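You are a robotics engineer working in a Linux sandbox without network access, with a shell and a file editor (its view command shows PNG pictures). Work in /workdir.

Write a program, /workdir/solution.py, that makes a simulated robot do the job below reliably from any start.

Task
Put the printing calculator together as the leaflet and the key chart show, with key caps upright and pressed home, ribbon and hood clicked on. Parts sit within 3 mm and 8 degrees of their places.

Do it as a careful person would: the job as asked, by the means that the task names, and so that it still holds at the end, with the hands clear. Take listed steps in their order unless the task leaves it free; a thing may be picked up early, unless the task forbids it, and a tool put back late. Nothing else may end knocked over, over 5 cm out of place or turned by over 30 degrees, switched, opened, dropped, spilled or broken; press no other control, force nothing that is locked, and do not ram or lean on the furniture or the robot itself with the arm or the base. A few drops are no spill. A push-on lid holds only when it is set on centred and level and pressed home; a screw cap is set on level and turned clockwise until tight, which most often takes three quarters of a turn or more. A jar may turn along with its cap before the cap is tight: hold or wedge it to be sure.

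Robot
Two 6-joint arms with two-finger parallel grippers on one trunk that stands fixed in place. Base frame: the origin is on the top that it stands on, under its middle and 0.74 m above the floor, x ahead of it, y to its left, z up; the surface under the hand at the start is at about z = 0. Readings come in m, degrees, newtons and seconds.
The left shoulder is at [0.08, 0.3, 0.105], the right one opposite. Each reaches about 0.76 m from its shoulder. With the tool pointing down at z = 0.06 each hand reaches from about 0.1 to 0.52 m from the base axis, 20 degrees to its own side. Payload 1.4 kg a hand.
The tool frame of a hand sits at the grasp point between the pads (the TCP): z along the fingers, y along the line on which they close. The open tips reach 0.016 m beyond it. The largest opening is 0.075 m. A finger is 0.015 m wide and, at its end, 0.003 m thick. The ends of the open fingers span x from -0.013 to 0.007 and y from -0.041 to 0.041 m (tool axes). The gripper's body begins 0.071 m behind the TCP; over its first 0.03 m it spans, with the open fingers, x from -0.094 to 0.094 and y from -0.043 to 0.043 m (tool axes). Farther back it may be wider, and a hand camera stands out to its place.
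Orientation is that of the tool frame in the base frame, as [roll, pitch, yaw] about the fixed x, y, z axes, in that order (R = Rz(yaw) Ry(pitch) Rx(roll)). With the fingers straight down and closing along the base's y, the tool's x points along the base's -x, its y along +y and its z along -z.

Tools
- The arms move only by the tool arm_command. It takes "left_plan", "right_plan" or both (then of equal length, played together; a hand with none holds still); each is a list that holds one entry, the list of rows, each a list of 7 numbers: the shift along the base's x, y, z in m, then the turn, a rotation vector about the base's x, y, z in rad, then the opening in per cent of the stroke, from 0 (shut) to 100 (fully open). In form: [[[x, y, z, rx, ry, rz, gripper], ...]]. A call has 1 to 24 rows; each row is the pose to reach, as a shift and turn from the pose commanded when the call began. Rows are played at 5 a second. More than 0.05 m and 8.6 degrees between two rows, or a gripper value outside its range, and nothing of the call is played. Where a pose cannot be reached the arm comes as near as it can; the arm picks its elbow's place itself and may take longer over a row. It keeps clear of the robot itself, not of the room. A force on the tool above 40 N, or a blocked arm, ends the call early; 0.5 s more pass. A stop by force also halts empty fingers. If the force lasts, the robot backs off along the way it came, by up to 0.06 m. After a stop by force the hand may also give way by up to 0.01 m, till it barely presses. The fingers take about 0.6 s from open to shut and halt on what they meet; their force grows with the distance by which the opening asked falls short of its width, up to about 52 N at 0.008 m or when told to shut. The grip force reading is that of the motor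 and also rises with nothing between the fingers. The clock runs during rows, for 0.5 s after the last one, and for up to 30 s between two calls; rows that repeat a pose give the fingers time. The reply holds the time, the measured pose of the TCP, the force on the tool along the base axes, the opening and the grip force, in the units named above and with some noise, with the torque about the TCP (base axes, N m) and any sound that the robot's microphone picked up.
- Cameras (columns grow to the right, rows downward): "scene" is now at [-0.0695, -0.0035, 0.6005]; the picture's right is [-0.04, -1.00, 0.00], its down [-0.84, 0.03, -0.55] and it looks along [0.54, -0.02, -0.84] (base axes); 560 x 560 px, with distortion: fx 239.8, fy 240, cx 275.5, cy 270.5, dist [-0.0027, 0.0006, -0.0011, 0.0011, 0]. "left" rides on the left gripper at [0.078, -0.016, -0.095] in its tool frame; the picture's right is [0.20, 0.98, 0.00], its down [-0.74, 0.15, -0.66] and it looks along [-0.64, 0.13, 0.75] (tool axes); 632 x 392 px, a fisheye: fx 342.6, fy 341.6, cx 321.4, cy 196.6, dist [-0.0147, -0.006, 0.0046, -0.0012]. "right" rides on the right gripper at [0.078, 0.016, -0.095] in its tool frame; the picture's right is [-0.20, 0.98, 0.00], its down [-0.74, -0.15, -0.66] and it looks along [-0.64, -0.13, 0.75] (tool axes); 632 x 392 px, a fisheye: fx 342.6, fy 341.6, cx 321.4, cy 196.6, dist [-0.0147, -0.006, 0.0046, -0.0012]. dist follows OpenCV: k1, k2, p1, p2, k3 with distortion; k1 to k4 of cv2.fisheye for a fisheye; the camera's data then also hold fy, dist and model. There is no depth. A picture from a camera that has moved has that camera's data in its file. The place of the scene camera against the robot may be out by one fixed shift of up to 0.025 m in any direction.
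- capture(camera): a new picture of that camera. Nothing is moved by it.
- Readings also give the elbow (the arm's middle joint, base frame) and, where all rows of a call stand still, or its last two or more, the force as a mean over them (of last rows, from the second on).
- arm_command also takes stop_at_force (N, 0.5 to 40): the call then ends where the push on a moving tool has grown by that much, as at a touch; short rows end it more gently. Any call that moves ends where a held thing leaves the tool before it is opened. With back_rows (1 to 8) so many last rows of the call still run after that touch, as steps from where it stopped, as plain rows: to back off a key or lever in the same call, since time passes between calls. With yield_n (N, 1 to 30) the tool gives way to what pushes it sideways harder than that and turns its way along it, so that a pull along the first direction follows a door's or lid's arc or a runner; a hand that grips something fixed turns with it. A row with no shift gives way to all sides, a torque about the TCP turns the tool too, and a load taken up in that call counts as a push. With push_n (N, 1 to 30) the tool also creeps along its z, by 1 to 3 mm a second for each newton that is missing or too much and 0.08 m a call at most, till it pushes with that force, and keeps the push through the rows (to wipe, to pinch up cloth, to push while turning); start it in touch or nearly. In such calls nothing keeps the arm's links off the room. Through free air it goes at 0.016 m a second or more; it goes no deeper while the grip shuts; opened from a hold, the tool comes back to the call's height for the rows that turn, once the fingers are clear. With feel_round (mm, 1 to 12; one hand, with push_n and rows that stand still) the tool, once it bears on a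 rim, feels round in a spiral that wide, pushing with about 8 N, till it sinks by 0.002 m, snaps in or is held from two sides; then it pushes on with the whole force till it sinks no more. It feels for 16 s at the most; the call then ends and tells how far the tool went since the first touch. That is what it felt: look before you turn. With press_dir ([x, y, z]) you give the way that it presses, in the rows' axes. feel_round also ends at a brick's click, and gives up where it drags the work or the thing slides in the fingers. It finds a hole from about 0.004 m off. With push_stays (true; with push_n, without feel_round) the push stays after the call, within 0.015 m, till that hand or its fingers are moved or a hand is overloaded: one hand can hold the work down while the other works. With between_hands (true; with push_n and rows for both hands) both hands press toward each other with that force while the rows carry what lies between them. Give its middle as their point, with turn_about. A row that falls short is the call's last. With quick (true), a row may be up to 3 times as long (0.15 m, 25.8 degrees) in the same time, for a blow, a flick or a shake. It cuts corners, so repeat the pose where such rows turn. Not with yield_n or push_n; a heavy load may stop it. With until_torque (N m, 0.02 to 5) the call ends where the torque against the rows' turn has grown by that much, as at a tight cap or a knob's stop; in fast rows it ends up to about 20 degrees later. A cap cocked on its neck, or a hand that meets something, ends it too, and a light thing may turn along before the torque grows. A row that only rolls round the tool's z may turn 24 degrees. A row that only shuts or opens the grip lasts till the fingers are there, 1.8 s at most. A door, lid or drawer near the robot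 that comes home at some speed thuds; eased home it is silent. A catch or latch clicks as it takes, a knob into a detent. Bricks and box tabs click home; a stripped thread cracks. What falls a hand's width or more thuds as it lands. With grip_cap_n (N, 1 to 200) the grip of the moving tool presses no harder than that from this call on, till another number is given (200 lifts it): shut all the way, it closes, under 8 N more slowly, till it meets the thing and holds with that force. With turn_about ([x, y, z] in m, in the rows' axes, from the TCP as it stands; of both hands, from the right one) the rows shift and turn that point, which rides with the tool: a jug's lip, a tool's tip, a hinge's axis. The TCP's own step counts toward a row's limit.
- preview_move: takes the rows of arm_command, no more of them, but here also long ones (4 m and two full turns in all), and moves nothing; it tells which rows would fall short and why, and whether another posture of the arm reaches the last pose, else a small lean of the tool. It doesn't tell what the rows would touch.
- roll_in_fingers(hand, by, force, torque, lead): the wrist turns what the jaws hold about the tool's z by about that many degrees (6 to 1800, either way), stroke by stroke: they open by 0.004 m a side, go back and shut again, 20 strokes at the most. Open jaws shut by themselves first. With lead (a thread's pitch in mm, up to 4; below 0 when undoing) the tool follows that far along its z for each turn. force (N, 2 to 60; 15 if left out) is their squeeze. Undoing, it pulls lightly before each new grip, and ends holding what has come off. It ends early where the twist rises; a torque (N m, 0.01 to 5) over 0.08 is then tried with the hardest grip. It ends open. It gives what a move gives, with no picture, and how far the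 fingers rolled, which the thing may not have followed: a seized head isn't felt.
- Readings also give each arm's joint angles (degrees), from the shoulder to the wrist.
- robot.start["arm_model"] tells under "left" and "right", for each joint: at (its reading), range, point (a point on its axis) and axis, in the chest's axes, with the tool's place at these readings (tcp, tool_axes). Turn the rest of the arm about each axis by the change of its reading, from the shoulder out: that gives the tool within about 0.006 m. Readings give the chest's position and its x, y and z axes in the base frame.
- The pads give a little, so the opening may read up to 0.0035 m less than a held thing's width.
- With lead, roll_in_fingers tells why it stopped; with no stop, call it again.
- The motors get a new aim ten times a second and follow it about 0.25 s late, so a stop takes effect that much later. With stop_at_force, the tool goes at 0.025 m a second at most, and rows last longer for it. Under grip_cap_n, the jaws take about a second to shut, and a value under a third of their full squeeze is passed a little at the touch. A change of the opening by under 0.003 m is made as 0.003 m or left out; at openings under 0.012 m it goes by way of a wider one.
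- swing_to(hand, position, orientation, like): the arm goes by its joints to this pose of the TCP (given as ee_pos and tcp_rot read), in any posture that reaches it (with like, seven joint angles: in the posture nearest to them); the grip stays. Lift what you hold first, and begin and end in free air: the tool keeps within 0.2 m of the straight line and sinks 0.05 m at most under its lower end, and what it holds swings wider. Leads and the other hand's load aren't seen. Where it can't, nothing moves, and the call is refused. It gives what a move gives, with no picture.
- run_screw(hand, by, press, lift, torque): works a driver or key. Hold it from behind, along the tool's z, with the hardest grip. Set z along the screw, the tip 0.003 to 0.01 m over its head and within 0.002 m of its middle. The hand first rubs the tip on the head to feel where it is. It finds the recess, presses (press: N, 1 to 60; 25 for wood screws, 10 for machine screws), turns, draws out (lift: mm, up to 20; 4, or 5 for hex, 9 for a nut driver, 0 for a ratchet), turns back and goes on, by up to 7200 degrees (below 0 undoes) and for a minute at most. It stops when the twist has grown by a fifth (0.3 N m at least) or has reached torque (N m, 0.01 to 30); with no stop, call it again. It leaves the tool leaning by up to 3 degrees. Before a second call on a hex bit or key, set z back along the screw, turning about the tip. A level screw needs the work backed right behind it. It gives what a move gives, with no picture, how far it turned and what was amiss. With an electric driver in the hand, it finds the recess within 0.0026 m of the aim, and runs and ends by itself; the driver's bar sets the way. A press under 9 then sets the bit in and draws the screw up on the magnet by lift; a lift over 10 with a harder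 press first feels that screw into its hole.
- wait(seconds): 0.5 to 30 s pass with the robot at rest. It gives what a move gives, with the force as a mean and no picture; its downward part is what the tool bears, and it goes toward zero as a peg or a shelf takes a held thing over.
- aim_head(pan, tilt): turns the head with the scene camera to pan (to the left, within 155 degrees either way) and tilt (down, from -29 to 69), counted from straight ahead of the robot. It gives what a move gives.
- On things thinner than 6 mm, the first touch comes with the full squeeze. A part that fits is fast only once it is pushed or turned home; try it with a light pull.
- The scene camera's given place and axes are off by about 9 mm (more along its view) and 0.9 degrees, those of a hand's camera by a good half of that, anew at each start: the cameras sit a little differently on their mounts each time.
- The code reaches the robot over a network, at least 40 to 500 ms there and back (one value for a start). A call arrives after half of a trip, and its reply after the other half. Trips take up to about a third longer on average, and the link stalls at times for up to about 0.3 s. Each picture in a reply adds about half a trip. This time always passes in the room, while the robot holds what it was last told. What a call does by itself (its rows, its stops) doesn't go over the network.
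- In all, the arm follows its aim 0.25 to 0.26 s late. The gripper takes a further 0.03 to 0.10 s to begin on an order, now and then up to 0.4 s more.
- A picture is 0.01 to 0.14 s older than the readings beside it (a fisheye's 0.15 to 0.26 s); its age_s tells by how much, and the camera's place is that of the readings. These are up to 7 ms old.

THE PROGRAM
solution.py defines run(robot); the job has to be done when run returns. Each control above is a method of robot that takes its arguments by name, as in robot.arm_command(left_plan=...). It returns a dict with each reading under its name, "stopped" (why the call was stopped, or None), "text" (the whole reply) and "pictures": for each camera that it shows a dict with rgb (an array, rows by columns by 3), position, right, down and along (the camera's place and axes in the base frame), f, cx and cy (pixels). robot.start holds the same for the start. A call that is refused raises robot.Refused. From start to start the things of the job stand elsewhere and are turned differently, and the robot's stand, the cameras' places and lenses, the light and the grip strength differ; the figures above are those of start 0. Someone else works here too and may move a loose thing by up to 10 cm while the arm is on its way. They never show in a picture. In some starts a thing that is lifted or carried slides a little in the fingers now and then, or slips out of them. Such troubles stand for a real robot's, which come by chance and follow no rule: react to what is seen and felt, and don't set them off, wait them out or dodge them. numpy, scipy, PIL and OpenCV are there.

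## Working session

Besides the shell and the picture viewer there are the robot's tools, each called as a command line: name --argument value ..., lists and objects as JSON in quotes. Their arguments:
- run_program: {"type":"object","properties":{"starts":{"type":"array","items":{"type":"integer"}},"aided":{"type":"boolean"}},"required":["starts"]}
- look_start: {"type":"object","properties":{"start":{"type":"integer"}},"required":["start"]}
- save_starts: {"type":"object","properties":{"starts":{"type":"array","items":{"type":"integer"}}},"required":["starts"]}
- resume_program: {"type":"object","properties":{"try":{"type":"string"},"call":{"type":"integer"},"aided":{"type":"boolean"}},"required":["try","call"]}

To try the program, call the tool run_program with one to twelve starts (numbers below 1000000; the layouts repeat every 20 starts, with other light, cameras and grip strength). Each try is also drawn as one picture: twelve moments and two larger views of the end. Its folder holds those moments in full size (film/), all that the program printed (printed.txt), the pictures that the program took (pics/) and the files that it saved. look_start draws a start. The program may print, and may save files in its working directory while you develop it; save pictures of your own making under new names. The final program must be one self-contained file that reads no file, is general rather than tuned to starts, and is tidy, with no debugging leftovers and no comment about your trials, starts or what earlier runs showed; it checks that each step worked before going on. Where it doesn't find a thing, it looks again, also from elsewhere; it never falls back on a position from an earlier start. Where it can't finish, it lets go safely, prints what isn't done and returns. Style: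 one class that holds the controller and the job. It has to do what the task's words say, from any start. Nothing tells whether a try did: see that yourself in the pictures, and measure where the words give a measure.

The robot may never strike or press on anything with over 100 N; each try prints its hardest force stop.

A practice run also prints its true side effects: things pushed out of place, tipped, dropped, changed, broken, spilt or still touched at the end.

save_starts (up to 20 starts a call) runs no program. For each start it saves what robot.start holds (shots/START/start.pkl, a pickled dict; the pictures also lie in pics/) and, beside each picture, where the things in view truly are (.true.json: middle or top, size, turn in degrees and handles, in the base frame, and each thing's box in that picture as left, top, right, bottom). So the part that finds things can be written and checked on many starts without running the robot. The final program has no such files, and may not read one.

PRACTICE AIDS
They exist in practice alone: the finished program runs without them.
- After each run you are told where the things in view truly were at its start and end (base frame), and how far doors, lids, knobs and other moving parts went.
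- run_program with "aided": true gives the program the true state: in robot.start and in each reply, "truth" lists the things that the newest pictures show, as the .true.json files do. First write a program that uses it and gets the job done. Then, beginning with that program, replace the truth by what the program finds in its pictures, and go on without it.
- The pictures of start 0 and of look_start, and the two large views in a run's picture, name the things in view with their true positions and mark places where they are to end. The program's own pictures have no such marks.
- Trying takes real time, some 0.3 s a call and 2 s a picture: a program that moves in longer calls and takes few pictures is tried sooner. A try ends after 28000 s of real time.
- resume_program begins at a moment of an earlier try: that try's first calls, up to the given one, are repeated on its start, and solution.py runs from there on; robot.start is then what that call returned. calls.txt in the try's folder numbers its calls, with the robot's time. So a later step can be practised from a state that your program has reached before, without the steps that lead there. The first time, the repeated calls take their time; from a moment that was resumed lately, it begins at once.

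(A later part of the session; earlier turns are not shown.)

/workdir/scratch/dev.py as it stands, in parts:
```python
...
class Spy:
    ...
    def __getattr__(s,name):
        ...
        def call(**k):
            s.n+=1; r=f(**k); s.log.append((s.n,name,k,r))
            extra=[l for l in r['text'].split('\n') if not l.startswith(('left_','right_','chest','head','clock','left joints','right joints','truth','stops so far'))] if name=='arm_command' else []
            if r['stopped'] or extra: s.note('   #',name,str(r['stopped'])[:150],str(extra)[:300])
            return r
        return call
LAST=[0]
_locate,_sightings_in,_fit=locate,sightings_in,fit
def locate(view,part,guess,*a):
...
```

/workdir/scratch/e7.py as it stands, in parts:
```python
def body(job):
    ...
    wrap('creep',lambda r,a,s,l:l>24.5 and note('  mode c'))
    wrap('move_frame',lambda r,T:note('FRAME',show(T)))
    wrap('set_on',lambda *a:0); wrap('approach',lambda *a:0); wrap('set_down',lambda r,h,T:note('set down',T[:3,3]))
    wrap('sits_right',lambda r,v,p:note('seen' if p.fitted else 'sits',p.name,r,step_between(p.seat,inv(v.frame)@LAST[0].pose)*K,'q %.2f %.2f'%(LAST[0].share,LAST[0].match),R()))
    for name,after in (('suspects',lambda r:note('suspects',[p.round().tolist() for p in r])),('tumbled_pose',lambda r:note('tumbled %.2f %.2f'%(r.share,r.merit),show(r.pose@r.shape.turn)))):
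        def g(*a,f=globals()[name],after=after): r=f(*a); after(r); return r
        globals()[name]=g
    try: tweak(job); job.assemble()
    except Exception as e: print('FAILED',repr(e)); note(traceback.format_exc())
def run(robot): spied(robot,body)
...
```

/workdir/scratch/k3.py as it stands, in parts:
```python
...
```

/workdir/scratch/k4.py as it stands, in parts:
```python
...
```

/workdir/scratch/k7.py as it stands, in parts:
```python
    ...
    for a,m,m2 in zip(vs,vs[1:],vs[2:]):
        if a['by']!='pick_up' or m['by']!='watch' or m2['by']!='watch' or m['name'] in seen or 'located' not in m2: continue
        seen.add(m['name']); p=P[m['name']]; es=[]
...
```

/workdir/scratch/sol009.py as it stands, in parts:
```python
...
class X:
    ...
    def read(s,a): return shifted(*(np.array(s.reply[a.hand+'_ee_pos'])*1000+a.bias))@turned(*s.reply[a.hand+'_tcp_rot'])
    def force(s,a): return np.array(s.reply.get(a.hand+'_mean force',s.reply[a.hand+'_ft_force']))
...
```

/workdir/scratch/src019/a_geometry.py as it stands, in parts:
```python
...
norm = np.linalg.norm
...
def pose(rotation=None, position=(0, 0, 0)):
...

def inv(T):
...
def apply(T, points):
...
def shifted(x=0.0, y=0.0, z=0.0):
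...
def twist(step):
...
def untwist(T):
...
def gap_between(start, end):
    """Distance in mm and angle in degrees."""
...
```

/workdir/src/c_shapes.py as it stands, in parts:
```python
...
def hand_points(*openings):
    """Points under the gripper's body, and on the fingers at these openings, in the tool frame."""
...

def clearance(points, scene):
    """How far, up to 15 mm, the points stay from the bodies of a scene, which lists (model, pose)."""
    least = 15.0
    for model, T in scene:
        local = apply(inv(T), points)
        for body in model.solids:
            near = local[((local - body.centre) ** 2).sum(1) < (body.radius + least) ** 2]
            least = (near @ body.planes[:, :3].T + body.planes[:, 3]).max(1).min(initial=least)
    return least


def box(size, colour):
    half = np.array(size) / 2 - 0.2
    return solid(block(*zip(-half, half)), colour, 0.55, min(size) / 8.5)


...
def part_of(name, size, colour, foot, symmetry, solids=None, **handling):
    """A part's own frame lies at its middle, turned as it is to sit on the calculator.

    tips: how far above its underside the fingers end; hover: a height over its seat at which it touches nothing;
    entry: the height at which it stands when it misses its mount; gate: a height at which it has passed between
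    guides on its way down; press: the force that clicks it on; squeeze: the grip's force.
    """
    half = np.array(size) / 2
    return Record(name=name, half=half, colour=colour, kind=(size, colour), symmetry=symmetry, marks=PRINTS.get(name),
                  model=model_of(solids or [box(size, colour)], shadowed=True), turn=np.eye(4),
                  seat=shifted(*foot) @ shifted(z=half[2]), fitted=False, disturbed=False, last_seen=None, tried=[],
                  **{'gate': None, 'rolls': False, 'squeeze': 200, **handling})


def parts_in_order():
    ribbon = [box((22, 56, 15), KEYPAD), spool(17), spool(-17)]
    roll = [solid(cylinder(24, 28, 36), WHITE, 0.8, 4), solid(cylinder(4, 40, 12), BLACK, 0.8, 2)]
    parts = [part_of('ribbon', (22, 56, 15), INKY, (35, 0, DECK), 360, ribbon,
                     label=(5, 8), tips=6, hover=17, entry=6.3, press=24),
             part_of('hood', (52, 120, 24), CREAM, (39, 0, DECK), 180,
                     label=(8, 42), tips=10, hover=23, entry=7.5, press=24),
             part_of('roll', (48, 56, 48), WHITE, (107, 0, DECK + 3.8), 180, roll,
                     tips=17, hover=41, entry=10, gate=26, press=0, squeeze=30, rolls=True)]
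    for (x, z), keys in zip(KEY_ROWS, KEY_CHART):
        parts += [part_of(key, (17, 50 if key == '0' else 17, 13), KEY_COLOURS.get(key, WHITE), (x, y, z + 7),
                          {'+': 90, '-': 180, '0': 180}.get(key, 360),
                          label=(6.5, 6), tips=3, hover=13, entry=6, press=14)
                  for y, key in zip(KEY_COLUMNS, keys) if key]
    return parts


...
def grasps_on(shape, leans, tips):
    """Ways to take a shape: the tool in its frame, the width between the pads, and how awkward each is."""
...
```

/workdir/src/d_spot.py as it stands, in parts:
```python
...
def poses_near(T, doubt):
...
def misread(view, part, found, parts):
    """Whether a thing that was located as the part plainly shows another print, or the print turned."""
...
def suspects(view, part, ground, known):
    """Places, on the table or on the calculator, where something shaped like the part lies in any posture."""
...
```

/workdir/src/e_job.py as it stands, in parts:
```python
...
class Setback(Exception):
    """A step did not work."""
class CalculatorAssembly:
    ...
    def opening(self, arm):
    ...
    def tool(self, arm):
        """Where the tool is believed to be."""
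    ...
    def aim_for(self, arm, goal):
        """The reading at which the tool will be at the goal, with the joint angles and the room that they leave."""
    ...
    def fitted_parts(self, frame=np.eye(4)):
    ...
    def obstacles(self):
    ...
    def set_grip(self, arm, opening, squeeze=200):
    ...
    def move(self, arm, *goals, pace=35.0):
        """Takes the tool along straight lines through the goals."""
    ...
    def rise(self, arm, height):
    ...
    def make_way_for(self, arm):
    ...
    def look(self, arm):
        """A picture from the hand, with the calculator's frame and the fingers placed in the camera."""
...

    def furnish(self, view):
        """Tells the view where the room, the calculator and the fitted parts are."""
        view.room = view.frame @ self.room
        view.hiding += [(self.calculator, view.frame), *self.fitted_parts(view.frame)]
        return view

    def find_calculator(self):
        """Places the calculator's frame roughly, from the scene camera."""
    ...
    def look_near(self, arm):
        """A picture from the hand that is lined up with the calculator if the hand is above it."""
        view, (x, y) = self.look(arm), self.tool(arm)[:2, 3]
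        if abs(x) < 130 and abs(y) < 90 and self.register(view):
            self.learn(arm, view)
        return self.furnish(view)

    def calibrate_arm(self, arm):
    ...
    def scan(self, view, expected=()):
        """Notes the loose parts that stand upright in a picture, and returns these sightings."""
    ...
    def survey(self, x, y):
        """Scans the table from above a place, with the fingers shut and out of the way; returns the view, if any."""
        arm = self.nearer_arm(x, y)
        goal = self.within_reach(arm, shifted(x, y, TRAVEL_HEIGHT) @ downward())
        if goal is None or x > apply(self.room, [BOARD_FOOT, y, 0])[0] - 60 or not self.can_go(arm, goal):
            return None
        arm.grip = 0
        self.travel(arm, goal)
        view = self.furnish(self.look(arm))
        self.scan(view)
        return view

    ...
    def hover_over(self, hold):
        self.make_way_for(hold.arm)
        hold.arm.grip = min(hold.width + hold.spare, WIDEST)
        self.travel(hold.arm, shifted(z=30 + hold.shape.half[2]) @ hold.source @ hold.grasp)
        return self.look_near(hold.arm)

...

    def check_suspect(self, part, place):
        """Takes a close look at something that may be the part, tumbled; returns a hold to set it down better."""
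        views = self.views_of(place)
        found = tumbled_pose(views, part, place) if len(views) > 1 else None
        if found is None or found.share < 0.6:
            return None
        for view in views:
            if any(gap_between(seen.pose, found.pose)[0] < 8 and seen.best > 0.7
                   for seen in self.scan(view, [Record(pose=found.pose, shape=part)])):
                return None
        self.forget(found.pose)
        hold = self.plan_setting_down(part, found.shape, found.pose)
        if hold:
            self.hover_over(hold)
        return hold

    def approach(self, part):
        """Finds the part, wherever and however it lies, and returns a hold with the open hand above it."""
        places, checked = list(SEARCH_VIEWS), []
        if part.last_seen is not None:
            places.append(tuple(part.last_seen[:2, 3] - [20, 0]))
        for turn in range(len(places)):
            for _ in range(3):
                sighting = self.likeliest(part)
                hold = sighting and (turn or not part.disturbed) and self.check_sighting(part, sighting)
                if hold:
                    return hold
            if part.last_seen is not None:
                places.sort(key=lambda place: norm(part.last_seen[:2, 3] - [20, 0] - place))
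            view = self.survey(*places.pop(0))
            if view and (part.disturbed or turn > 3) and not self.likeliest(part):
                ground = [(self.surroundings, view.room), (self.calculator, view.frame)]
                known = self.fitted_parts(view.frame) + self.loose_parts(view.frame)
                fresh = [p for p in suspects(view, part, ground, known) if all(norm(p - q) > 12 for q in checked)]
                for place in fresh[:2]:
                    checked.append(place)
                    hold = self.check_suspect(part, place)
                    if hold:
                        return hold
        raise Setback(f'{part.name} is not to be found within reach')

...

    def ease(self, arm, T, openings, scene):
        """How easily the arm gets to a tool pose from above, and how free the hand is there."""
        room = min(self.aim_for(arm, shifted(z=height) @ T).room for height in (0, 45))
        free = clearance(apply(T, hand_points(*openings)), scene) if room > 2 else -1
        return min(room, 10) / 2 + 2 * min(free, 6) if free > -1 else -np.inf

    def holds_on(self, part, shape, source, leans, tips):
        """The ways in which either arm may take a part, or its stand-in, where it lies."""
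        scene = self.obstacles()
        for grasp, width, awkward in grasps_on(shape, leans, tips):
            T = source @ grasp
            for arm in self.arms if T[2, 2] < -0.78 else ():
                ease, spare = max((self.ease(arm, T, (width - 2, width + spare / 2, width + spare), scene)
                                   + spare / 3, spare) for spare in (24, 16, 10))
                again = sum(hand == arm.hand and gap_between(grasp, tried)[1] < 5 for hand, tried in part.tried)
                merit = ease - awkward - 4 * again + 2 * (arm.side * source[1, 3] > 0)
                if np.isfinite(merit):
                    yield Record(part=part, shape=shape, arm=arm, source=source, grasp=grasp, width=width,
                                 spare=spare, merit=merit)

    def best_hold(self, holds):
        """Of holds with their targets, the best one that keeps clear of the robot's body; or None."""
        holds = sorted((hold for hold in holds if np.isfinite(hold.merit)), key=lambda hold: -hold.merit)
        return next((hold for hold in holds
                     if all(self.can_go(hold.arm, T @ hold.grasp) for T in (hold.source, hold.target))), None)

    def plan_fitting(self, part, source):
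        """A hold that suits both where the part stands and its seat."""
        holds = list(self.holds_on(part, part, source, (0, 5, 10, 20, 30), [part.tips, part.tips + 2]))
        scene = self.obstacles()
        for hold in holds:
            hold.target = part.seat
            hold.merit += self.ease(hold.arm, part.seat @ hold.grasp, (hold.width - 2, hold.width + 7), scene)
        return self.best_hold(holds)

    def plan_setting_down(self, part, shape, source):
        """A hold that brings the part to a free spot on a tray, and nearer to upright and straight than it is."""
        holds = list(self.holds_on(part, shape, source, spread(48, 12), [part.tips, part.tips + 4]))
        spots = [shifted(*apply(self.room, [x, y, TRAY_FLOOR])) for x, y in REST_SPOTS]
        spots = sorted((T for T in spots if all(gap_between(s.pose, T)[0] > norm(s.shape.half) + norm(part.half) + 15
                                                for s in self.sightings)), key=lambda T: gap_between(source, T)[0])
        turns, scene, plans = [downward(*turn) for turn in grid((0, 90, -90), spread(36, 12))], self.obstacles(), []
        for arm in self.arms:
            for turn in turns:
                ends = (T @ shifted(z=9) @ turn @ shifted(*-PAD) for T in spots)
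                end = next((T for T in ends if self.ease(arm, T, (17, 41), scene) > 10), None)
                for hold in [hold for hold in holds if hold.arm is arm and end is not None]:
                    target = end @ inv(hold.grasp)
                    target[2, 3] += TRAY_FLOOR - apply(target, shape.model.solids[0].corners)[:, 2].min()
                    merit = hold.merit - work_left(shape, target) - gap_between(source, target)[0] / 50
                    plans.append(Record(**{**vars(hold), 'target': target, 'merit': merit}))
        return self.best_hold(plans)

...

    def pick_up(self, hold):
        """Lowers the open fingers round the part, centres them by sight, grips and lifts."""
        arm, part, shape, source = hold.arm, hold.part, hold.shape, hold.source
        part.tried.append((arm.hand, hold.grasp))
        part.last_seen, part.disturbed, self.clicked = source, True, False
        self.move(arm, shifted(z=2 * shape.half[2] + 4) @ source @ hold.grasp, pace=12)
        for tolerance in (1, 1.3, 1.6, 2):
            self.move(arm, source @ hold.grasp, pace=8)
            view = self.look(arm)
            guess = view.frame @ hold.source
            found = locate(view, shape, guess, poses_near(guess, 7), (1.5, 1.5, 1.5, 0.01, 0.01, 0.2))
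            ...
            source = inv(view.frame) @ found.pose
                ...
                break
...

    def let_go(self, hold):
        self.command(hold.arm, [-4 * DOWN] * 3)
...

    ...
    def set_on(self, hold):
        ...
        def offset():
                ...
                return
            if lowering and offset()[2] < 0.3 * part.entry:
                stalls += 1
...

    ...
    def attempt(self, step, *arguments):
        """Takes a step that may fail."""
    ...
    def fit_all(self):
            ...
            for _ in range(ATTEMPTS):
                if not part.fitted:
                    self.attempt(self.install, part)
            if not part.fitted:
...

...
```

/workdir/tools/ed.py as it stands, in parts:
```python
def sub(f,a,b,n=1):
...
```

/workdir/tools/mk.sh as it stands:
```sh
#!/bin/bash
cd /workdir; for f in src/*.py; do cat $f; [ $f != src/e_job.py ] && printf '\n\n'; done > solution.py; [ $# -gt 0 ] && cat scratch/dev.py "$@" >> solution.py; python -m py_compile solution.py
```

```bash
cd /workdir && python - <<'E'
import sys; sys.path.insert(0,'tools')
from ed import sub
sub('c',"tips=6, hover=17, entry=6.3, press=24","tips=6, hover=17, entry=7, press=24")
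sub('c',"tips=3, hover=13, entry=6, press=14)","tips=4, hover=13, entry=6.8, press=14, rides=1.8)")
sub('c',"""    guides on its way down; press: the force that clicks it on; squeeze: the grip's force.
""","""    guides on its way down; press: the force that clicks it on; squeeze: the grip's force; rides: how far it
    rides up between the fingers as they shut.
""")
sub('c',"""fitted=False, disturbed=False, last_seen=None, tried=[],
                  **{'gate': None, 'rolls': False, 'squeeze': 200, **handling})""",
"""fitted=False, disturbed=False, last_seen=None,
                  tried=[], searches=0, **{'gate': None, 'rolls': False, 'squeeze': 200, 'rides': 0, **handling})""")
sub('e',"""        free = clearance(apply(T, hand_points(*openings)), scene) if room > 2 else -1
        return min(room, 10) / 2 + 2 * min(free, 6) if free > -1 else -np.inf
""","""        if room < 2:
            return -np.inf
        points = apply(T, hand_points(*openings))
        free = np.array([clearance(points, [thing], 6) for thing in scene])
        return min(room, 10) / 2 + 12 - 2 * (6 - free).sum() if free.min() > -1 else -np.inf
""")
sub('c',"""def clearance(points, scene):
    \"\"\"How far, up to 15 mm, the points stay from the bodies of a scene, which lists (model, pose).\"\"\"
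    least = 15.0
""","""def clearance(points, scene, least=15.0):
    \"\"\"How far, up to least, the points stay from the bodies of a scene, which lists (model, pose).\"\"\"
""")
sub('e',"""            for arm in self.arms if T[2, 2] < -0.78 else ():
""","""            for arm in self.arms if T[2, 2] < -0.78 else ():
                if clearance(np.linspace((T @ inv(arm.eye))[:3, 3], source[:3, 3], 12)[:-1], scene) < 2:
                    continue
""")
sub('e','''"""The ways in which either arm may take a part, or its stand-in, where it lies."""''','''"""The ways in which either arm may take a part, or its stand-in, with its camera in sight of it."""''')
sub('e',"""        part.tried.append((arm.hand, hold.grasp))
""","")
sub('e',"""        self.make_way_for(hold.arm)
        hold.arm.grip = min""","""        self.make_way_for(hold.arm)
        hold.part.tried.append((hold.arm.hand, hold.grasp))
        hold.arm.grip = min""")
sub('e',"abs(x) < 130 and abs(y) < 90 and","abs(x) < 150 and abs(y) < 125 and")
sub('e',"lined up with the calculator if the hand is above it","lined up with the calculator if the hand is near it")
sub('e',"view = self.furnish(self.look(arm))\n        self.scan(view)","view = self.look_near(arm)\n        self.scan(view)")
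sub('e','''    def furnish(self, view):
        """Tells the view where the room, the calculator and the fitted parts are."""
        view.room = view.frame @ self.room
        view.hiding += [(self.calculator, view.frame), *self.fitted_parts(view.frame)]
        return view

''','')
sub('e',"""        return self.furnish(view)
""","""        view.room = view.frame @ self.room
        view.hiding += [(self.calculator, view.frame), *self.fitted_parts(view.frame)]
        return view
""")
sub('e',"""        if found is None or found.share < 0.6:
            return None
""","""        if found is None or found.share < 0.62 or not self.is_vacant(found.pose[:3, 3]):
            return None
""")
sub('e',"""    def check_suspect(""",'''    def is_vacant(self, place):
        """Whether a loose thing can have its middle at a place."""
        return clearance(place[None], [(self.surroundings, self.room)] + self.fitted_parts()) > 2.5

    def check_suspect(''')
sub('e',"""                fresh = [p for p in suspects(view, part, ground, known) if all(norm(p - q) > 12 for q in checked)]
""","""                fresh = [place for place in suspects(view, part, ground, known)
                         if self.is_vacant(place) and all(norm(place - other) > 12 for other in checked)]
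""")
sub('e',"""        raise Setback(f'{part.name} is not to be found within reach')""","""        part.searches, self.oriented = part.searches + 1, False
        raise Setback(f'{part.name} is not to be found within reach')""")
sub('e',"""                if not part.fitted:
                    self.attempt(self.install, part)""","""                if not part.fitted and part.searches < 2:
                    self.attempt(self.install, part)""")
s=open('src/e_job.py').read()
i=s.index("    def pick_up(self, hold):"); j=s.index("    def let_go(")
s=s[:i]+'''    def reach_down(self, arm, goal, pace):
        push = self.readings[arm.hand + '_ft_force'][2]
        self.move(arm, goal, pace=pace)
        if self.readings[arm.hand + '_ft_force'][2] > max(push, 0) + 9:
            raise Setback(f'the {arm.hand} hand has come down on something')

    def straddle(self, hold):
        """Lowers the open fingers round the part and centres them by sight; returns what they still miss by."""
        arm, part, shape, source = hold.arm, hold.part, hold.shape, hold.source
        self.reach_down(arm, shifted(z=2 * shape.half[2] + 4) @ source @ hold.grasp, 12)
        for tolerance in (1, 1.3, 1.6, 2):
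            self.reach_down(arm, source @ hold.grasp, 8)
            view = self.look(arm)
            guess = view.frame @ hold.source
            found = locate(view, shape, guess, poses_near(guess, 7), (1.5, 1.5, 1.5, 0.01, 0.01, 0.2))
            if found.share < 0.6 and min(found.share, found.match) < 0.4 or misread(view, shape, found, self.parts):
                raise Setback(f'{part.name} does not lie between the fingers')
            source = inv(view.frame) @ found.pose
            miss = untwist(inv(self.tool(arm)) @ source @ hold.grasp)
            if (np.abs(miss) < tolerance * np.array([2.2, 4, 1.8, 1, 1, 0.08])).all():
                hold.source = source
                return miss
        raise Setback(f'the fingers do not get round {part.name}')

    def pick_up(self, hold):
        arm, part = hold.arm, hold.part
        part.last_seen, part.disturbed, self.clicked = hold.source, True, False
        try:
            miss = self.straddle(hold)
        except Setback:
            self.rise(arm, 40)
            raise
        hold.in_hand = shifted(z=-part.rides) @ twist(miss * [1, 0, 1, 0, 1, 0]) @ inv(hold.grasp)
        self.set_grip(arm, 0, part.squeeze)
        if abs(self.opening(arm) - hold.width + 1) > (3 if hold.target is part.seat else 5):
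            self.let_go(hold)
            raise Setback(f'{part.name} is askew between the fingers')
        arm.held = hold
        self.rise(arm, 20)

'''+s[j:]
s=s.replace("offset()[2] < 0.3 * part.entry","offset()[2] < 0.4 * part.entry")
open('src/e_job.py','w').write(s)
sub('scratch/dev.py',"s.n+=1; r=f(**k)","s.n+=1\n            if s.n>MAXCALLS: raise KeyboardInterrupt\n            r=f(**k)")
sub('scratch/dev.py',"LAST=[0]\n","LAST=[0]; MAXCALLS=1000\n")
sub('scratch/e7.py',"except Exception as e: print('FAILED'","except BaseException as e: print('FAILED'")
E
sed -i "s/'pick_up'/'straddle'/g" scratch/k3.py scratch/k4.py scratch/k7.py; tools/mk.sh scratch/e7.py; awk 'length>120{print FILENAME": "FNR}' src/*.py; cat scratch/f5.py; time python scratch/f5.py | head -40
```

```text
import sys; sys.path.insert(0,'/workdir/scratch')
from f4 import *
def yl(T): return '%.0f/%.0f'%(np.degrees(np.arctan2(-T[0,1],T[1,1])),np.degrees(np.arctan2(np.cross(T[:3,1],UP)@T[:3,2],-T[2,2])))
for s in (0,2,3,14):
    st,o,T=layout(s); job=CalculatorAssembly(Record(start=st)); job.world=shifted(*o); job.room=np.eye(4); job.can_go=lambda *a:True
    out=[]; t=time.time()
    for p in job.parts:
        job.sightings=[Record(shape=q,pose=T[q.name],best=1) for q in job.parts if not q.fitted and q is not p]
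        src=job.upright(p,Record(pose=T[p.name],matches={p.name:(1,0)}))
        h=job.plan_fitting(p,src); p.fitted=True
        out.append(f"{p.name}:{h.arm.hand[0]}{yl(h.grasp)}({h.spare},{h.merit:.0f})")
    print(s,o.round(),*out,round(time.time()-t))Traceback (most recent call last):
  File "/workdir/scratch/f5.py", line 10, in <module>
    h=job.plan_fitting(p,src); p.fitted=True
  File "/workdir/solution.py", line 1226, in plan_fitting
    holds = list(self.holds_on(part, part, source, (0, 5, 10, 20, 30), [part.tips, part.tips + 2]))
  File "/workdir/solution.py", line 1208, in holds_on
    if clearance(np.linspace((T @ inv(arm.eye))[:3, 3], source[:3, 3], 12)[:-1], scene) < 2:
                                  ~~~^^^^^^^^^
  File "/workdir/solution.py", line 33, in inv
    return pose(T[:3, :3].T, -T[:3, :3].T @ T[:3, 3])
                ~^^^^^^^^
TypeError: 'NoneType' object is not subscriptable

real	0m0.446s
user	0m0.572s
sys	0m0.037s
```

```bash
cd /workdir && sed -i "s/    out=\[\]; t=time.time()/    for a in job.arms: a.eye=inv(camera_mount(a.side))\n    out=[]; t=time.time()/" scratch/f5.py && time python scratch/f5.py | head -40
```

```text
0 [350.   0.] ribbon:r-0/20(24,41) hood:r90/20(24,36) roll:r90/30(24,37) 7:l-90/5(24,38) 8:r-0/10(24,38) 9:l-0/10(24,38) -:l-0/20(24,38) 4:l-0/10(24,39) 5:l-0/10(24,39) 6:r-0/10(24,39) +:l-0/10(24,39) 1:l-0/10(24,39) 2:r-0/10(24,39) 3:l-0/10(24,39) T:l-0/10(24,39) 0:l-0/10(24,42) 54
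2 [300.   0.] ribbon:r-0/10(24,42) hood:r90/10(24,38) roll:r90/5(24,38) 7:l-90/0(24,38) 8:r-0/10(24,38) 9:l-0/10(24,38) -:l-0/10(24,38) 4:l-0/10(24,39) 5:l-0/10(24,39) 6:r-0/10(24,39) +:l-0/10(24,39) 1:l-0/10(24,39) 2:r-0/10(24,39) 3:l-0/10(24,39) T:l-0/10(24,39) 0:l-0/10(24,42) 53
3 [350. 100.] ribbon:r-0/30(24,40) hood:r90/30(24,35) roll:l-90/5(24,37) 7:l-0/10(24,39) 8:r-0/30(24,36) 9:l-0/10(24,38) -:l-0/10(24,39) 4:l-0/10(24,39) 5:l-0/10(24,39) 6:r-0/20(24,37) +:l-0/10(24,39) 1:l-0/10(24,39) 2:r-0/20(24,36) 3:l-0/10(24,39) T:l-0/10(24,39) 0:l-0/10(24,42) 53
14 [ 350. -100.] ribbon:r-0/10(24,42) hood:r90/5(24,38) roll:r90/0(24,40) 7:r-0/20(24,36) 8:r-0/10(24,38) 9:l-0/30(24,36) -:r-0/30(24,35) 4:l-0/10(24,39) 5:l-0/20(24,37) 6:r-0/10(24,39) +:l-90/30(24,32) 1:l-0/10(24,39) 2:r-0/10(24,39) 3:l-0/20(24,37) T:r-0/10(24,37) 0:l-0/10(24,42) 55
real	3m35.924s
user	3m35.067s
sys	0m0.050s
```

```bash
cd /workdir && python - <<'E'
import sys; sys.path.insert(0,'tools')
from ed import sub
s=open('src/e_job.py').read()
i=s.index("    def ease(self"); j=s.index("    def best_hold(")
s=s[:i]+'''    def ease(self, arm, T):
        """A score for how easily the arm gets to a tool pose from above."""
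        room = min(self.aim_for(arm, shifted(z=height) @ T).room for height in (0, 45))
        return min(room, 10) / 2 if room > 2 else -np.inf

    def holds_on(self, part, shape, source, leans, tips):
        """The ways in which either arm may take a part, or its stand-in, with its camera in sight of it."""
        scene = self.obstacles()
        for grasp, width, awkward in grasps_on(shape, leans, tips):
            T = source @ grasp
            free, spare = max((freedom(T, (width - 2, width + spare / 2, width + spare), scene) + spare / 3, spare)
                              for spare in (24, 16, 10))
            for arm in self.arms if T[2, 2] < -0.78 and np.isfinite(free) else ():
                sight_line = np.linspace((T @ inv(arm.eye))[:3, 3], source[:3, 3], 12)[:-1]
                again = sum(hand == arm.hand and gap_between(grasp, tried)[1] < 8 for hand, tried in part.tried)
                merit = free + self.ease(arm, T) - awkward - 4 * again + 2 * (arm.side * source[1, 3] > 0)
                if np.isfinite(merit) and clearance(sight_line, scene) > 2:
                    yield Record(part=part, shape=shape, arm=arm, source=source, grasp=grasp, width=width,
                                 spare=spare, merit=merit)

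'''+s[j:]
open('src/e_job.py','w').write(s)
sub('e',"""            hold.target = part.seat
            hold.merit += self.ease(hold.arm, part.seat @ hold.grasp, (hold.width - 2, hold.width + 7), scene)
""","""            hold.target, T = part.seat, part.seat @ hold.grasp
            hold.merit += self.ease(hold.arm, T) + freedom(T, (hold.width - 2, hold.width + 7), scene)
""")
sub('e',"if self.ease(arm, T, (17, 41), scene) > 10), None)","if freedom(T, (17, 41), scene) > 6 and self.ease(arm, T) > 2), None)")
sub('c','''def box(size''','''def freedom(T, openings, scene):
    """A score for how well a hand at T stays off each thing of a scene."""
    points = apply(T, hand_points(*openings))
    free = np.array([clearance(points, [thing], 6) for thing in scene])
    return 12 - 2 * (6 - free).sum() if free.min() > -1 else -np.inf


def box(size''')
E
tools/mk.sh scratch/e7.py; awk 'length>120{print FILENAME": "FNR}' src/*.py; sed -i 's/(0,2,3,14)/(14,)/' scratch/f5.py; python -m cProfile -s tottime scratch/f5.py | head -22
```

```text
14 [ 350. -100.] ribbon:r-0/10(24,42) hood:r90/5(24,38) roll:r90/0(24,40) 7:r-0/20(24,36) 8:r-0/10(24,38) 9:l-0/30(24,36) -:r-0/30(24,35) 4:l-0/10(24,39) 5:l-0/20(24,37) 6:r-0/10(24,39) +:l-90/30(24,32) 1:l-0/10(24,39) 2:r-0/10(24,39) 3:l-0/20(24,37) T:r-0/10(24,37) 0:l-0/10(24,42) 40
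         29503014 function calls (29415880 primitive calls) in 40.750 seconds

   Ordered by: internal time

   ncalls  tottime  percall  cumtime  percall filename:lineno(function)
   951320    7.219    0.000    7.219    0.000 {method 'reduce' of 'numpy.ufunc' objects}
    80305    4.017    0.000   15.628    0.000 solution.py:130(forward)
    41298    3.929    0.000   12.174    0.000 solution.py:477(clearance)
   485248    2.918    0.000    2.918    0.000 {Rodrigues}
   533225    2.306    0.000    2.408    0.000 solution.py:36(apply)
    76887    1.484    0.000    5.669    0.000 solution.py:44(vector_of)
   858399    1.374    0.000    1.893    0.000 _twodim_base_impl.py:176(eye)
    76891    1.348    0.000    2.686    0.000 numeric.py:2373(isclose)
    83739    1.164    0.000    3.983    0.000 numeric.py:1556(cross)
     6836    1.149    0.000   25.729    0.004 solution.py:142(solve_joints)
   518214    0.983    0.000    1.549    0.000 numeric.py:1420(normalize_axis_tuple)
   618438    0.777    0.000    2.118    0.000 solution.py:24(pose)
    76888    0.733    0.000    1.015    0.000 _index_tricks_impl.py:344(__getitem__)
   252271    0.666    0.000    2.471    0.000 numeric.py:1482(moveaxis)
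   127111    0.477    0.000    0.976    0.000 solution.py:32(inv)
    72459    0.466    0.000    1.151    0.000 _linalg.py:382(solve)
```

```bash
cd /workdir && ls runs/021_start1 | head; du -sh runs; df -h /workdir | tail -1; tail -3 runs/021_start1/printed.txt | cut -c1-300
```

```text
calls.txt
film
film.png
log.pkl
notes.txt
pics
printed.txt
solution.py
6.4G	runs
/dev/vda        252G  8.0G   74G  10% /
setback: 1 has slipped out of the fingers
the calculator is put together
calls 672 pictures 193 cpu 403 clock 1492.5
```

run_program --starts '[105,110,111,112,113,114]' --aided true

```text
start 105: the program ran to its end; ended at 850 s after 417 calls; force stops 0; side effects: none; picture: runs/022_start105/film.png
truly, at the start (base frame, m): paper roll middle [0.34, -0.185, 0.028], turned -90.0 degrees; zero key cap middle [0.238, 0.243, 0.011], turned -99.0 degrees; one key cap middle [0.356, 0.241, 0.011], turned -92.0 degrees; two key cap middle [0.255, -0.17, 0.011], turned 6.0 degrees; three key cap middle [0.416, 0.181, 0.011], turned -95.0 degrees; four key cap middle [0.296, 0.242, 0.011], turned -178.0 degrees; five key cap middle [0.417, 0.301, 0.011], turned -98.0 degrees; six key cap middle [0.255, -0.29, 0.011], turned -90.0 degrees; seven key cap middle [0.356, 0.181, 0.011], turned 6.0 degrees; eight key cap middle [0.255, -0.23, 0.011], turned -93.0 degrees; nine key cap middle [0.357, 0.301, 0.011], turned -177.0 degrees; total key cap middle [0.296, 0.182, 0.011], turned -97.0 degrees; plus key cap middle [0.416, 0.241, 0.011], turned -90.0 degrees; minus key cap middle [0.297, 0.302, 0.011], turned 7.0 degrees; ribbon cassette middle [0.34, -0.285, 0.012], turned -90.0 degrees; printer hood middle [0.423, -0.23, 0.016],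 turned -90.0 degrees
truly, at the end (base frame, m): paper roll middle [0.457, 0.001, 0.078], turned -90.0 degrees; zero key cap middle [0.245, 0.021, 0.04], turned -89.0 degrees; one key cap middle [0.276, 0.052, 0.046], turned -91.0 degrees; two key cap middle [0.276, 0.021, 0.046], turned -90.0 degrees; three key cap middle [0.276, -0.01, 0.046], turned -91.0 degrees; four key cap middle [0.307, 0.052, 0.052], turned -90.0 degrees; five key cap middle [0.307, 0.021, 0.052], turned -90.0 degrees; six key cap middle [0.307, -0.01, 0.052], turned -90.0 degrees; seven key cap middle [0.338, 0.052, 0.058], turned -90.0 degrees; eight key cap middle [0.338, 0.021, 0.058], turned -90.0 degrees; nine key cap middle [0.338, -0.01, 0.058], turned -90.0 degrees; total key cap middle [0.276, -0.05, 0.046], turned -90.0 degrees; plus key cap middle [0.307, -0.05, 0.052], turned -90.0 degrees; minus key cap middle [0.338, -0.05, 0.058], turned -90.0 degrees; printer hood middle [0.389, 0.0, 0.062], turned -90.0 degrees; key tray middle [0.336, 0.242, 0.006], turned -91.0 degrees
setback: T does not lie between the fingers
the calculator is put together
calls 417 pictures 128 cpu 163 clock 849.9

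start 110: the program ran to its end; ended at 1302 s after 588 calls; force stops 0; side effects: none; picture: runs/022_start110/film.png
truly, at the start (base frame, m): paper roll middle [0.34, -0.235, 0.028], turned -90.0 degrees; zero key cap middle [0.236, 0.219, 0.011], turned -99.0 degrees; one key cap middle [0.354, 0.216, 0.011], turned -92.0 degrees; two key cap middle [0.255, -0.22, 0.011], turned 6.0 degrees; three key cap middle [0.412, 0.155, 0.011], turned -95.0 degrees; four key cap middle [0.294, 0.217, 0.011], turned -178.0 degrees; five key cap middle [0.415, 0.275, 0.011], turned -98.0 degrees; six key cap middle [0.255, -0.34, 0.011], turned -90.0 degrees; seven key cap middle [0.352, 0.156, 0.011], turned 6.0 degrees; eight key cap middle [0.255, -0.28, 0.011], turned -93.0 degrees; nine key cap middle [0.355, 0.276, 0.011], turned -177.0 degrees; total key cap middle [0.292, 0.157, 0.011], turned -97.0 degrees; plus key cap middle [0.414, 0.215, 0.011], turned -90.0 degrees; minus key cap middle [0.295, 0.277, 0.011], turned 7.0 degrees; ribbon cassette middle [0.34, -0.335, 0.012], turned -90.0 degrees; printer hood middle [0.423, -0.28, 0.016], turned -90.0 degrees
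truly, at the end (base frame, m): paper roll middle [0.457, -0.169, 0.035], turned 128.0 degrees; zero key cap middle [0.236, 0.219, 0.011], turned -99.0 degrees; one key cap middle [0.354, 0.216, 0.011], turned -92.0 degrees; two key cap middle [0.255, -0.22, 0.011], turned 6.0 degrees; three key cap middle [0.412, 0.155, 0.011], turned -95.0 degrees; four key cap middle [0.294, 0.217, 0.011], turned -178.0 degrees; five key cap middle [0.415, 0.275, 0.011], turned -98.0 degrees; six key cap middle [0.255, -0.34, 0.011], turned -90.0 degrees; seven key cap middle [0.352, 0.156, 0.011], turned 6.0 degrees; eight key cap middle [0.255, -0.28, 0.011], turned -93.0 degrees; nine key cap middle [0.355, 0.276, 0.011], turned -177.0 degrees; total key cap middle [0.292, 0.157, 0.011], turned -97.0 degrees; plus key cap middle [0.414, 0.215, 0.011], turned -90.0 degrees; minus key cap middle [0.295, 0.277, 0.011], turned 7.0 degrees; printer hood middle [0.389, -0.05, 0.062], turned -90.0 degrees; hood tray middle [0.34, -0.28, 0.006], turned -90.0 degrees
setback: roll has slipped out of the fingers
setback: roll is not to be found within reach
setback: roll is not to be found within reach
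setback: roll could not be fitted
not done, still to be fitted: roll 7 8 9 - 4 5 6 + 1 2 3 T 0
calls 588 pictures 137 cpu 495 clock 1301.4

start 111: the program ran to its end; ended at 842 s after 383 calls; force stops 0; side effects: none; picture: runs/022_start111/film.png
truly, at the start (base frame, m): paper roll middle [0.34, -0.185, 0.028], turned -90.0 degrees; zero key cap middle [0.236, 0.229, 0.011], turned -97.0 degrees; one key cap middle [0.354, 0.232, 0.011], turned -90.0 degrees; two key cap middle [0.255, -0.17, 0.011], turned 6.0 degrees; three key cap middle [0.415, 0.173, 0.011], turned -93.0 degrees; four key cap middle [0.294, 0.231, 0.011], turned -176.0 degrees; five key cap middle [0.412, 0.293, 0.011], turned -96.0 degrees; six key cap middle [0.255, -0.29, 0.011], turned -90.0 degrees; seven key cap middle [0.355, 0.172, 0.011], turned 8.0 degrees; eight key cap middle [0.255, -0.23, 0.011], turned -93.0 degrees; nine key cap middle [0.352, 0.292, 0.011], turned -175.0 degrees; total key cap middle [0.295, 0.171, 0.011], turned -95.0 degrees; plus key cap middle [0.414, 0.233, 0.011], turned -88.0 degrees; minus key cap middle [0.292, 0.291, 0.011], turned 9.0 degrees; ribbon cassette middle [0.34, -0.285, 0.012], turned -90.0 degrees; printer hood middle [0.423, -0.23, 0.016], turned -90.0 degrees
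truly, at the end (base frame, m): paper roll middle [0.456, 0.001, 0.078], turned -90.0 degrees; zero key cap middle [0.245, 0.021, 0.04], turned -89.0 degrees; one key cap middle [0.276, 0.052, 0.046], turned -90.0 degrees; two key cap middle [0.276, 0.021, 0.046], turned -90.0 degrees; three key cap middle [0.276, -0.01, 0.046], turned -90.0 degrees; four key cap middle [0.307, 0.052, 0.052], turned -90.0 degrees; five key cap middle [0.307, 0.021, 0.052], turned -90.0 degrees; six key cap middle [0.307, -0.01, 0.052], turned -89.0 degrees; seven key cap middle [0.338, 0.052, 0.058], turned -90.0 degrees; eight key cap middle [0.338, 0.021, 0.058], turned -90.0 degrees; nine key cap middle [0.338, -0.01, 0.058], turned -90.0 degrees; total key cap middle [0.276, -0.05, 0.046], turned -90.0 degrees; plus key cap middle [0.307, -0.05, 0.052], turned -90.0 degrees; minus key cap middle [0.338, -0.05, 0.058], turned -90.0 degrees; printer hood middle [0.389, 0.0, 0.062], turned -90.0 degrees; hood tray middle [0.34, -0.23, 0.006], turned -90.0 degrees
the calculator is put together
calls 383 pictures 117 cpu 136 clock 841.9

start 112: the program ran to its end; ended at 884 s after 419 calls; force stops 0; side effects: none; picture: runs/022_start112/film.png
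truly, at the start (base frame, m): paper roll middle [0.34, -0.185, 0.028], turned -90.0 degrees; zero key cap middle [0.234, 0.243, 0.011], turned -101.0 degrees; one key cap middle [0.352, 0.237, 0.011], turned -94.0 degrees; two key cap middle [0.255, -0.17, 0.011], turned 6.0 degrees; three key cap middle [0.409, 0.174, 0.011], turned -97.0 degrees; four key cap middle [0.292, 0.24, 0.011], turned -180.0 degrees; five key cap middle [0.414, 0.294, 0.011], turned -100.0 degrees; six key cap middle [0.255, -0.29, 0.011], turned -90.0 degrees; seven key cap middle [0.349, 0.177, 0.011], turned 4.0 degrees; eight key cap middle [0.255, -0.23, 0.011], turned -93.0 degrees; nine key cap middle [0.354, 0.297, 0.011], turned -179.0 degrees; total key cap middle [0.289, 0.18, 0.011], turned -99.0 degrees; plus key cap middle [0.412, 0.234, 0.011], turned -92.0 degrees; minus key cap middle [0.294, 0.3, 0.011], turned 5.0 degrees; ribbon cassette middle [0.34, -0.285, 0.012], turned -90.0 degrees; printer hood middle [0.423, -0.23, 0.016], turned -90.0 degrees
truly, at the end (base frame, m): paper roll middle [0.457, 0.0, 0.078], turned -90.0 degrees; zero key cap middle [0.245, 0.021, 0.04], turned -89.0 degrees; one key cap middle [0.276, 0.052, 0.046], turned -90.0 degrees; two key cap middle [0.276, 0.021, 0.046], turned -90.0 degrees; three key cap middle [0.276, -0.01, 0.046], turned -90.0 degrees; four key cap middle [0.307, 0.052, 0.052], turned -90.0 degrees; five key cap middle [0.307, 0.021, 0.052], turned -90.0 degrees; six key cap middle [0.307, -0.01, 0.052], turned -89.0 degrees; seven key cap middle [0.338, 0.052, 0.058], turned -90.0 degrees; eight key cap middle [0.338, 0.021, 0.058], turned -89.0 degrees; nine key cap middle [0.338, -0.01, 0.058], turned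 -90.0 degrees; total key cap middle [0.276, -0.05, 0.046], turned -89.0 degrees; plus key cap middle [0.307, -0.05, 0.052], turned -89.0 degrees; minus key cap middle [0.338, -0.05, 0.058], turned -90.0 degrees; printer hood middle [0.389, 0.0, 0.062], turned -90.0 degrees; hood tray middle [0.34, -0.23, 0.006], turned -90.0 degrees
the calculator is put together
calls 419 pictures 135 cpu 141 clock 883.8

start 113: the program ran to its end; ended at 879 s after 433 calls; force stops 0; side effects: none; picture: runs/022_start113/film.png
truly, at the start (base frame, m): paper roll middle [0.34, -0.085, 0.028], turned -90.0 degrees; zero key cap middle [0.236, 0.338, 0.011], turned -96.0 degrees; one key cap middle [0.354, 0.342, 0.011], turned -89.0 degrees; two key cap middle [0.255, -0.07, 0.011], turned 6.0 degrees; three key cap middle [0.416, 0.285, 0.011], turned -92.0 degrees; four key cap middle [0.294, 0.34, 0.011], turned -175.0 degrees; five key cap middle [0.411, 0.405, 0.011], turned -95.0 degrees; six key cap middle [0.255, -0.19, 0.011], turned -90.0 degrees; seven key cap middle [0.356, 0.283, 0.011], turned 9.0 degrees; eight key cap middle [0.255, -0.13, 0.011], turned -93.0 degrees; nine key cap middle [0.351, 0.402, 0.011], turned -174.0 degrees; total key cap middle [0.296, 0.28, 0.011], turned -94.0 degrees; plus key cap middle [0.414, 0.345, 0.011], turned -87.0 degrees; minus key cap middle [0.291, 0.4, 0.011], turned 10.0 degrees; ribbon cassette middle [0.34, -0.185, 0.012], turned -90.0 degrees; printer hood middle [0.423, -0.13, 0.016], turned -90.0 degrees
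truly, at the end (base frame, m): paper roll middle [0.457, 0.099, 0.078], turned -90.0 degrees; zero key cap middle [0.245, 0.121, 0.04], turned -90.0 degrees; one key cap middle [0.276, 0.152, 0.046], turned -90.0 degrees; two key cap middle [0.276, 0.121, 0.046], turned -90.0 degrees; three key cap middle [0.276, 0.09, 0.046], turned -90.0 degrees; four key cap middle [0.307, 0.152, 0.052], turned -90.0 degrees; five key cap middle [0.307, 0.121, 0.052], turned -89.0 degrees; six key cap middle [0.307, 0.09, 0.052], turned -90.0 degrees; seven key cap middle [0.338, 0.152, 0.058], turned -90.0 degrees; eight key cap middle [0.338, 0.121, 0.058], turned -90.0 degrees; nine key cap middle [0.338, 0.09, 0.058], turned -89.0 degrees; total key cap middle [0.276, 0.05, 0.046], turned -90.0 degrees; plus key cap middle [0.307, 0.05, 0.052], turned -90.0 degrees; minus key cap middle [0.338, 0.05, 0.058], turned -89.0 degrees; printer hood middle [0.389, 0.1, 0.062], turned -90.0 degrees; key tray middle [0.334, 0.342, 0.006], turned -88.0 degrees
the calculator is put together
calls 433 pictures 129 cpu 176 clock 878.6

start 114: the program ran to its end; ended at 1129 s after 445 calls; force stops 0; side effects: none; picture: runs/022_start114/film.png
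truly, at the start (base frame, m): paper roll middle [0.34, -0.285, 0.028], turned -90.0 degrees; zero key cap middle [0.241, 0.156, 0.011], turned -98.0 degrees; one key cap middle [0.359, 0.156, 0.011], turned -91.0 degrees; two key cap middle [0.255, -0.27, 0.011], turned 6.0 degrees; three key cap middle [0.42, 0.096, 0.011], turned -94.0 degrees; four key cap middle [0.299, 0.156, 0.011], turned -177.0 degrees; five key cap middle [0.419, 0.216, 0.011], turned -97.0 degrees; six key cap middle [0.255, -0.39, 0.011], turned -90.0 degrees; seven key cap middle [0.36, 0.096, 0.011], turned 7.0 degrees; eight key cap middle [0.255, -0.33, 0.011], turned -93.0 degrees; nine key cap middle [0.359, 0.216, 0.011], turned -176.0 degrees; total key cap middle [0.3, 0.096, 0.011], turned -96.0 degrees; plus key cap middle [0.419, 0.156, 0.011], turned -89.0 degrees; minus key cap middle [0.299, 0.216, 0.011], turned 8.0 degrees; ribbon cassette middle [0.34, -0.385, 0.012], turned -90.0 degrees; printer hood middle [0.423, -0.33, 0.016], turned -90.0 degrees
truly, at the end (base frame, m): paper roll middle [0.457, -0.1, 0.078], turned -90.0 degrees; zero key cap middle [0.245, -0.079, 0.04], turned -91.0 degrees; one key cap middle [0.276, -0.048, 0.046], turned -91.0 degrees; two key cap middle [0.276, -0.079, 0.046], turned -90.0 degrees; three key cap middle [0.276, -0.11, 0.046], turned -89.0 degrees; four key cap middle [0.307, -0.048, 0.052], turned -90.0 degrees; five key cap middle [0.307, -0.079, 0.052], turned -90.0 degrees; six key cap middle [0.307, -0.11, 0.052], turned -90.0 degrees; seven key cap middle [0.338, -0.048, 0.058], turned -89.0 degrees; eight key cap middle [0.338, -0.079, 0.058], turned -89.0 degrees; nine key cap middle [0.338, -0.11, 0.058],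 turned -90.0 degrees; total key cap middle [0.276, -0.15, 0.046], turned -90.0 degrees; plus key cap middle [0.307, -0.15, 0.052], turned -91.0 degrees; minus key cap middle [0.338, -0.15, 0.058], turned -89.0 degrees; printer hood middle [0.389, -0.1, 0.062], turned -90.0 degrees; hood tray middle [0.34, -0.33, 0.006], turned -90.0 degrees
the calculator is put together
calls 445 pictures 136 cpu 201 clock 1128.4
```

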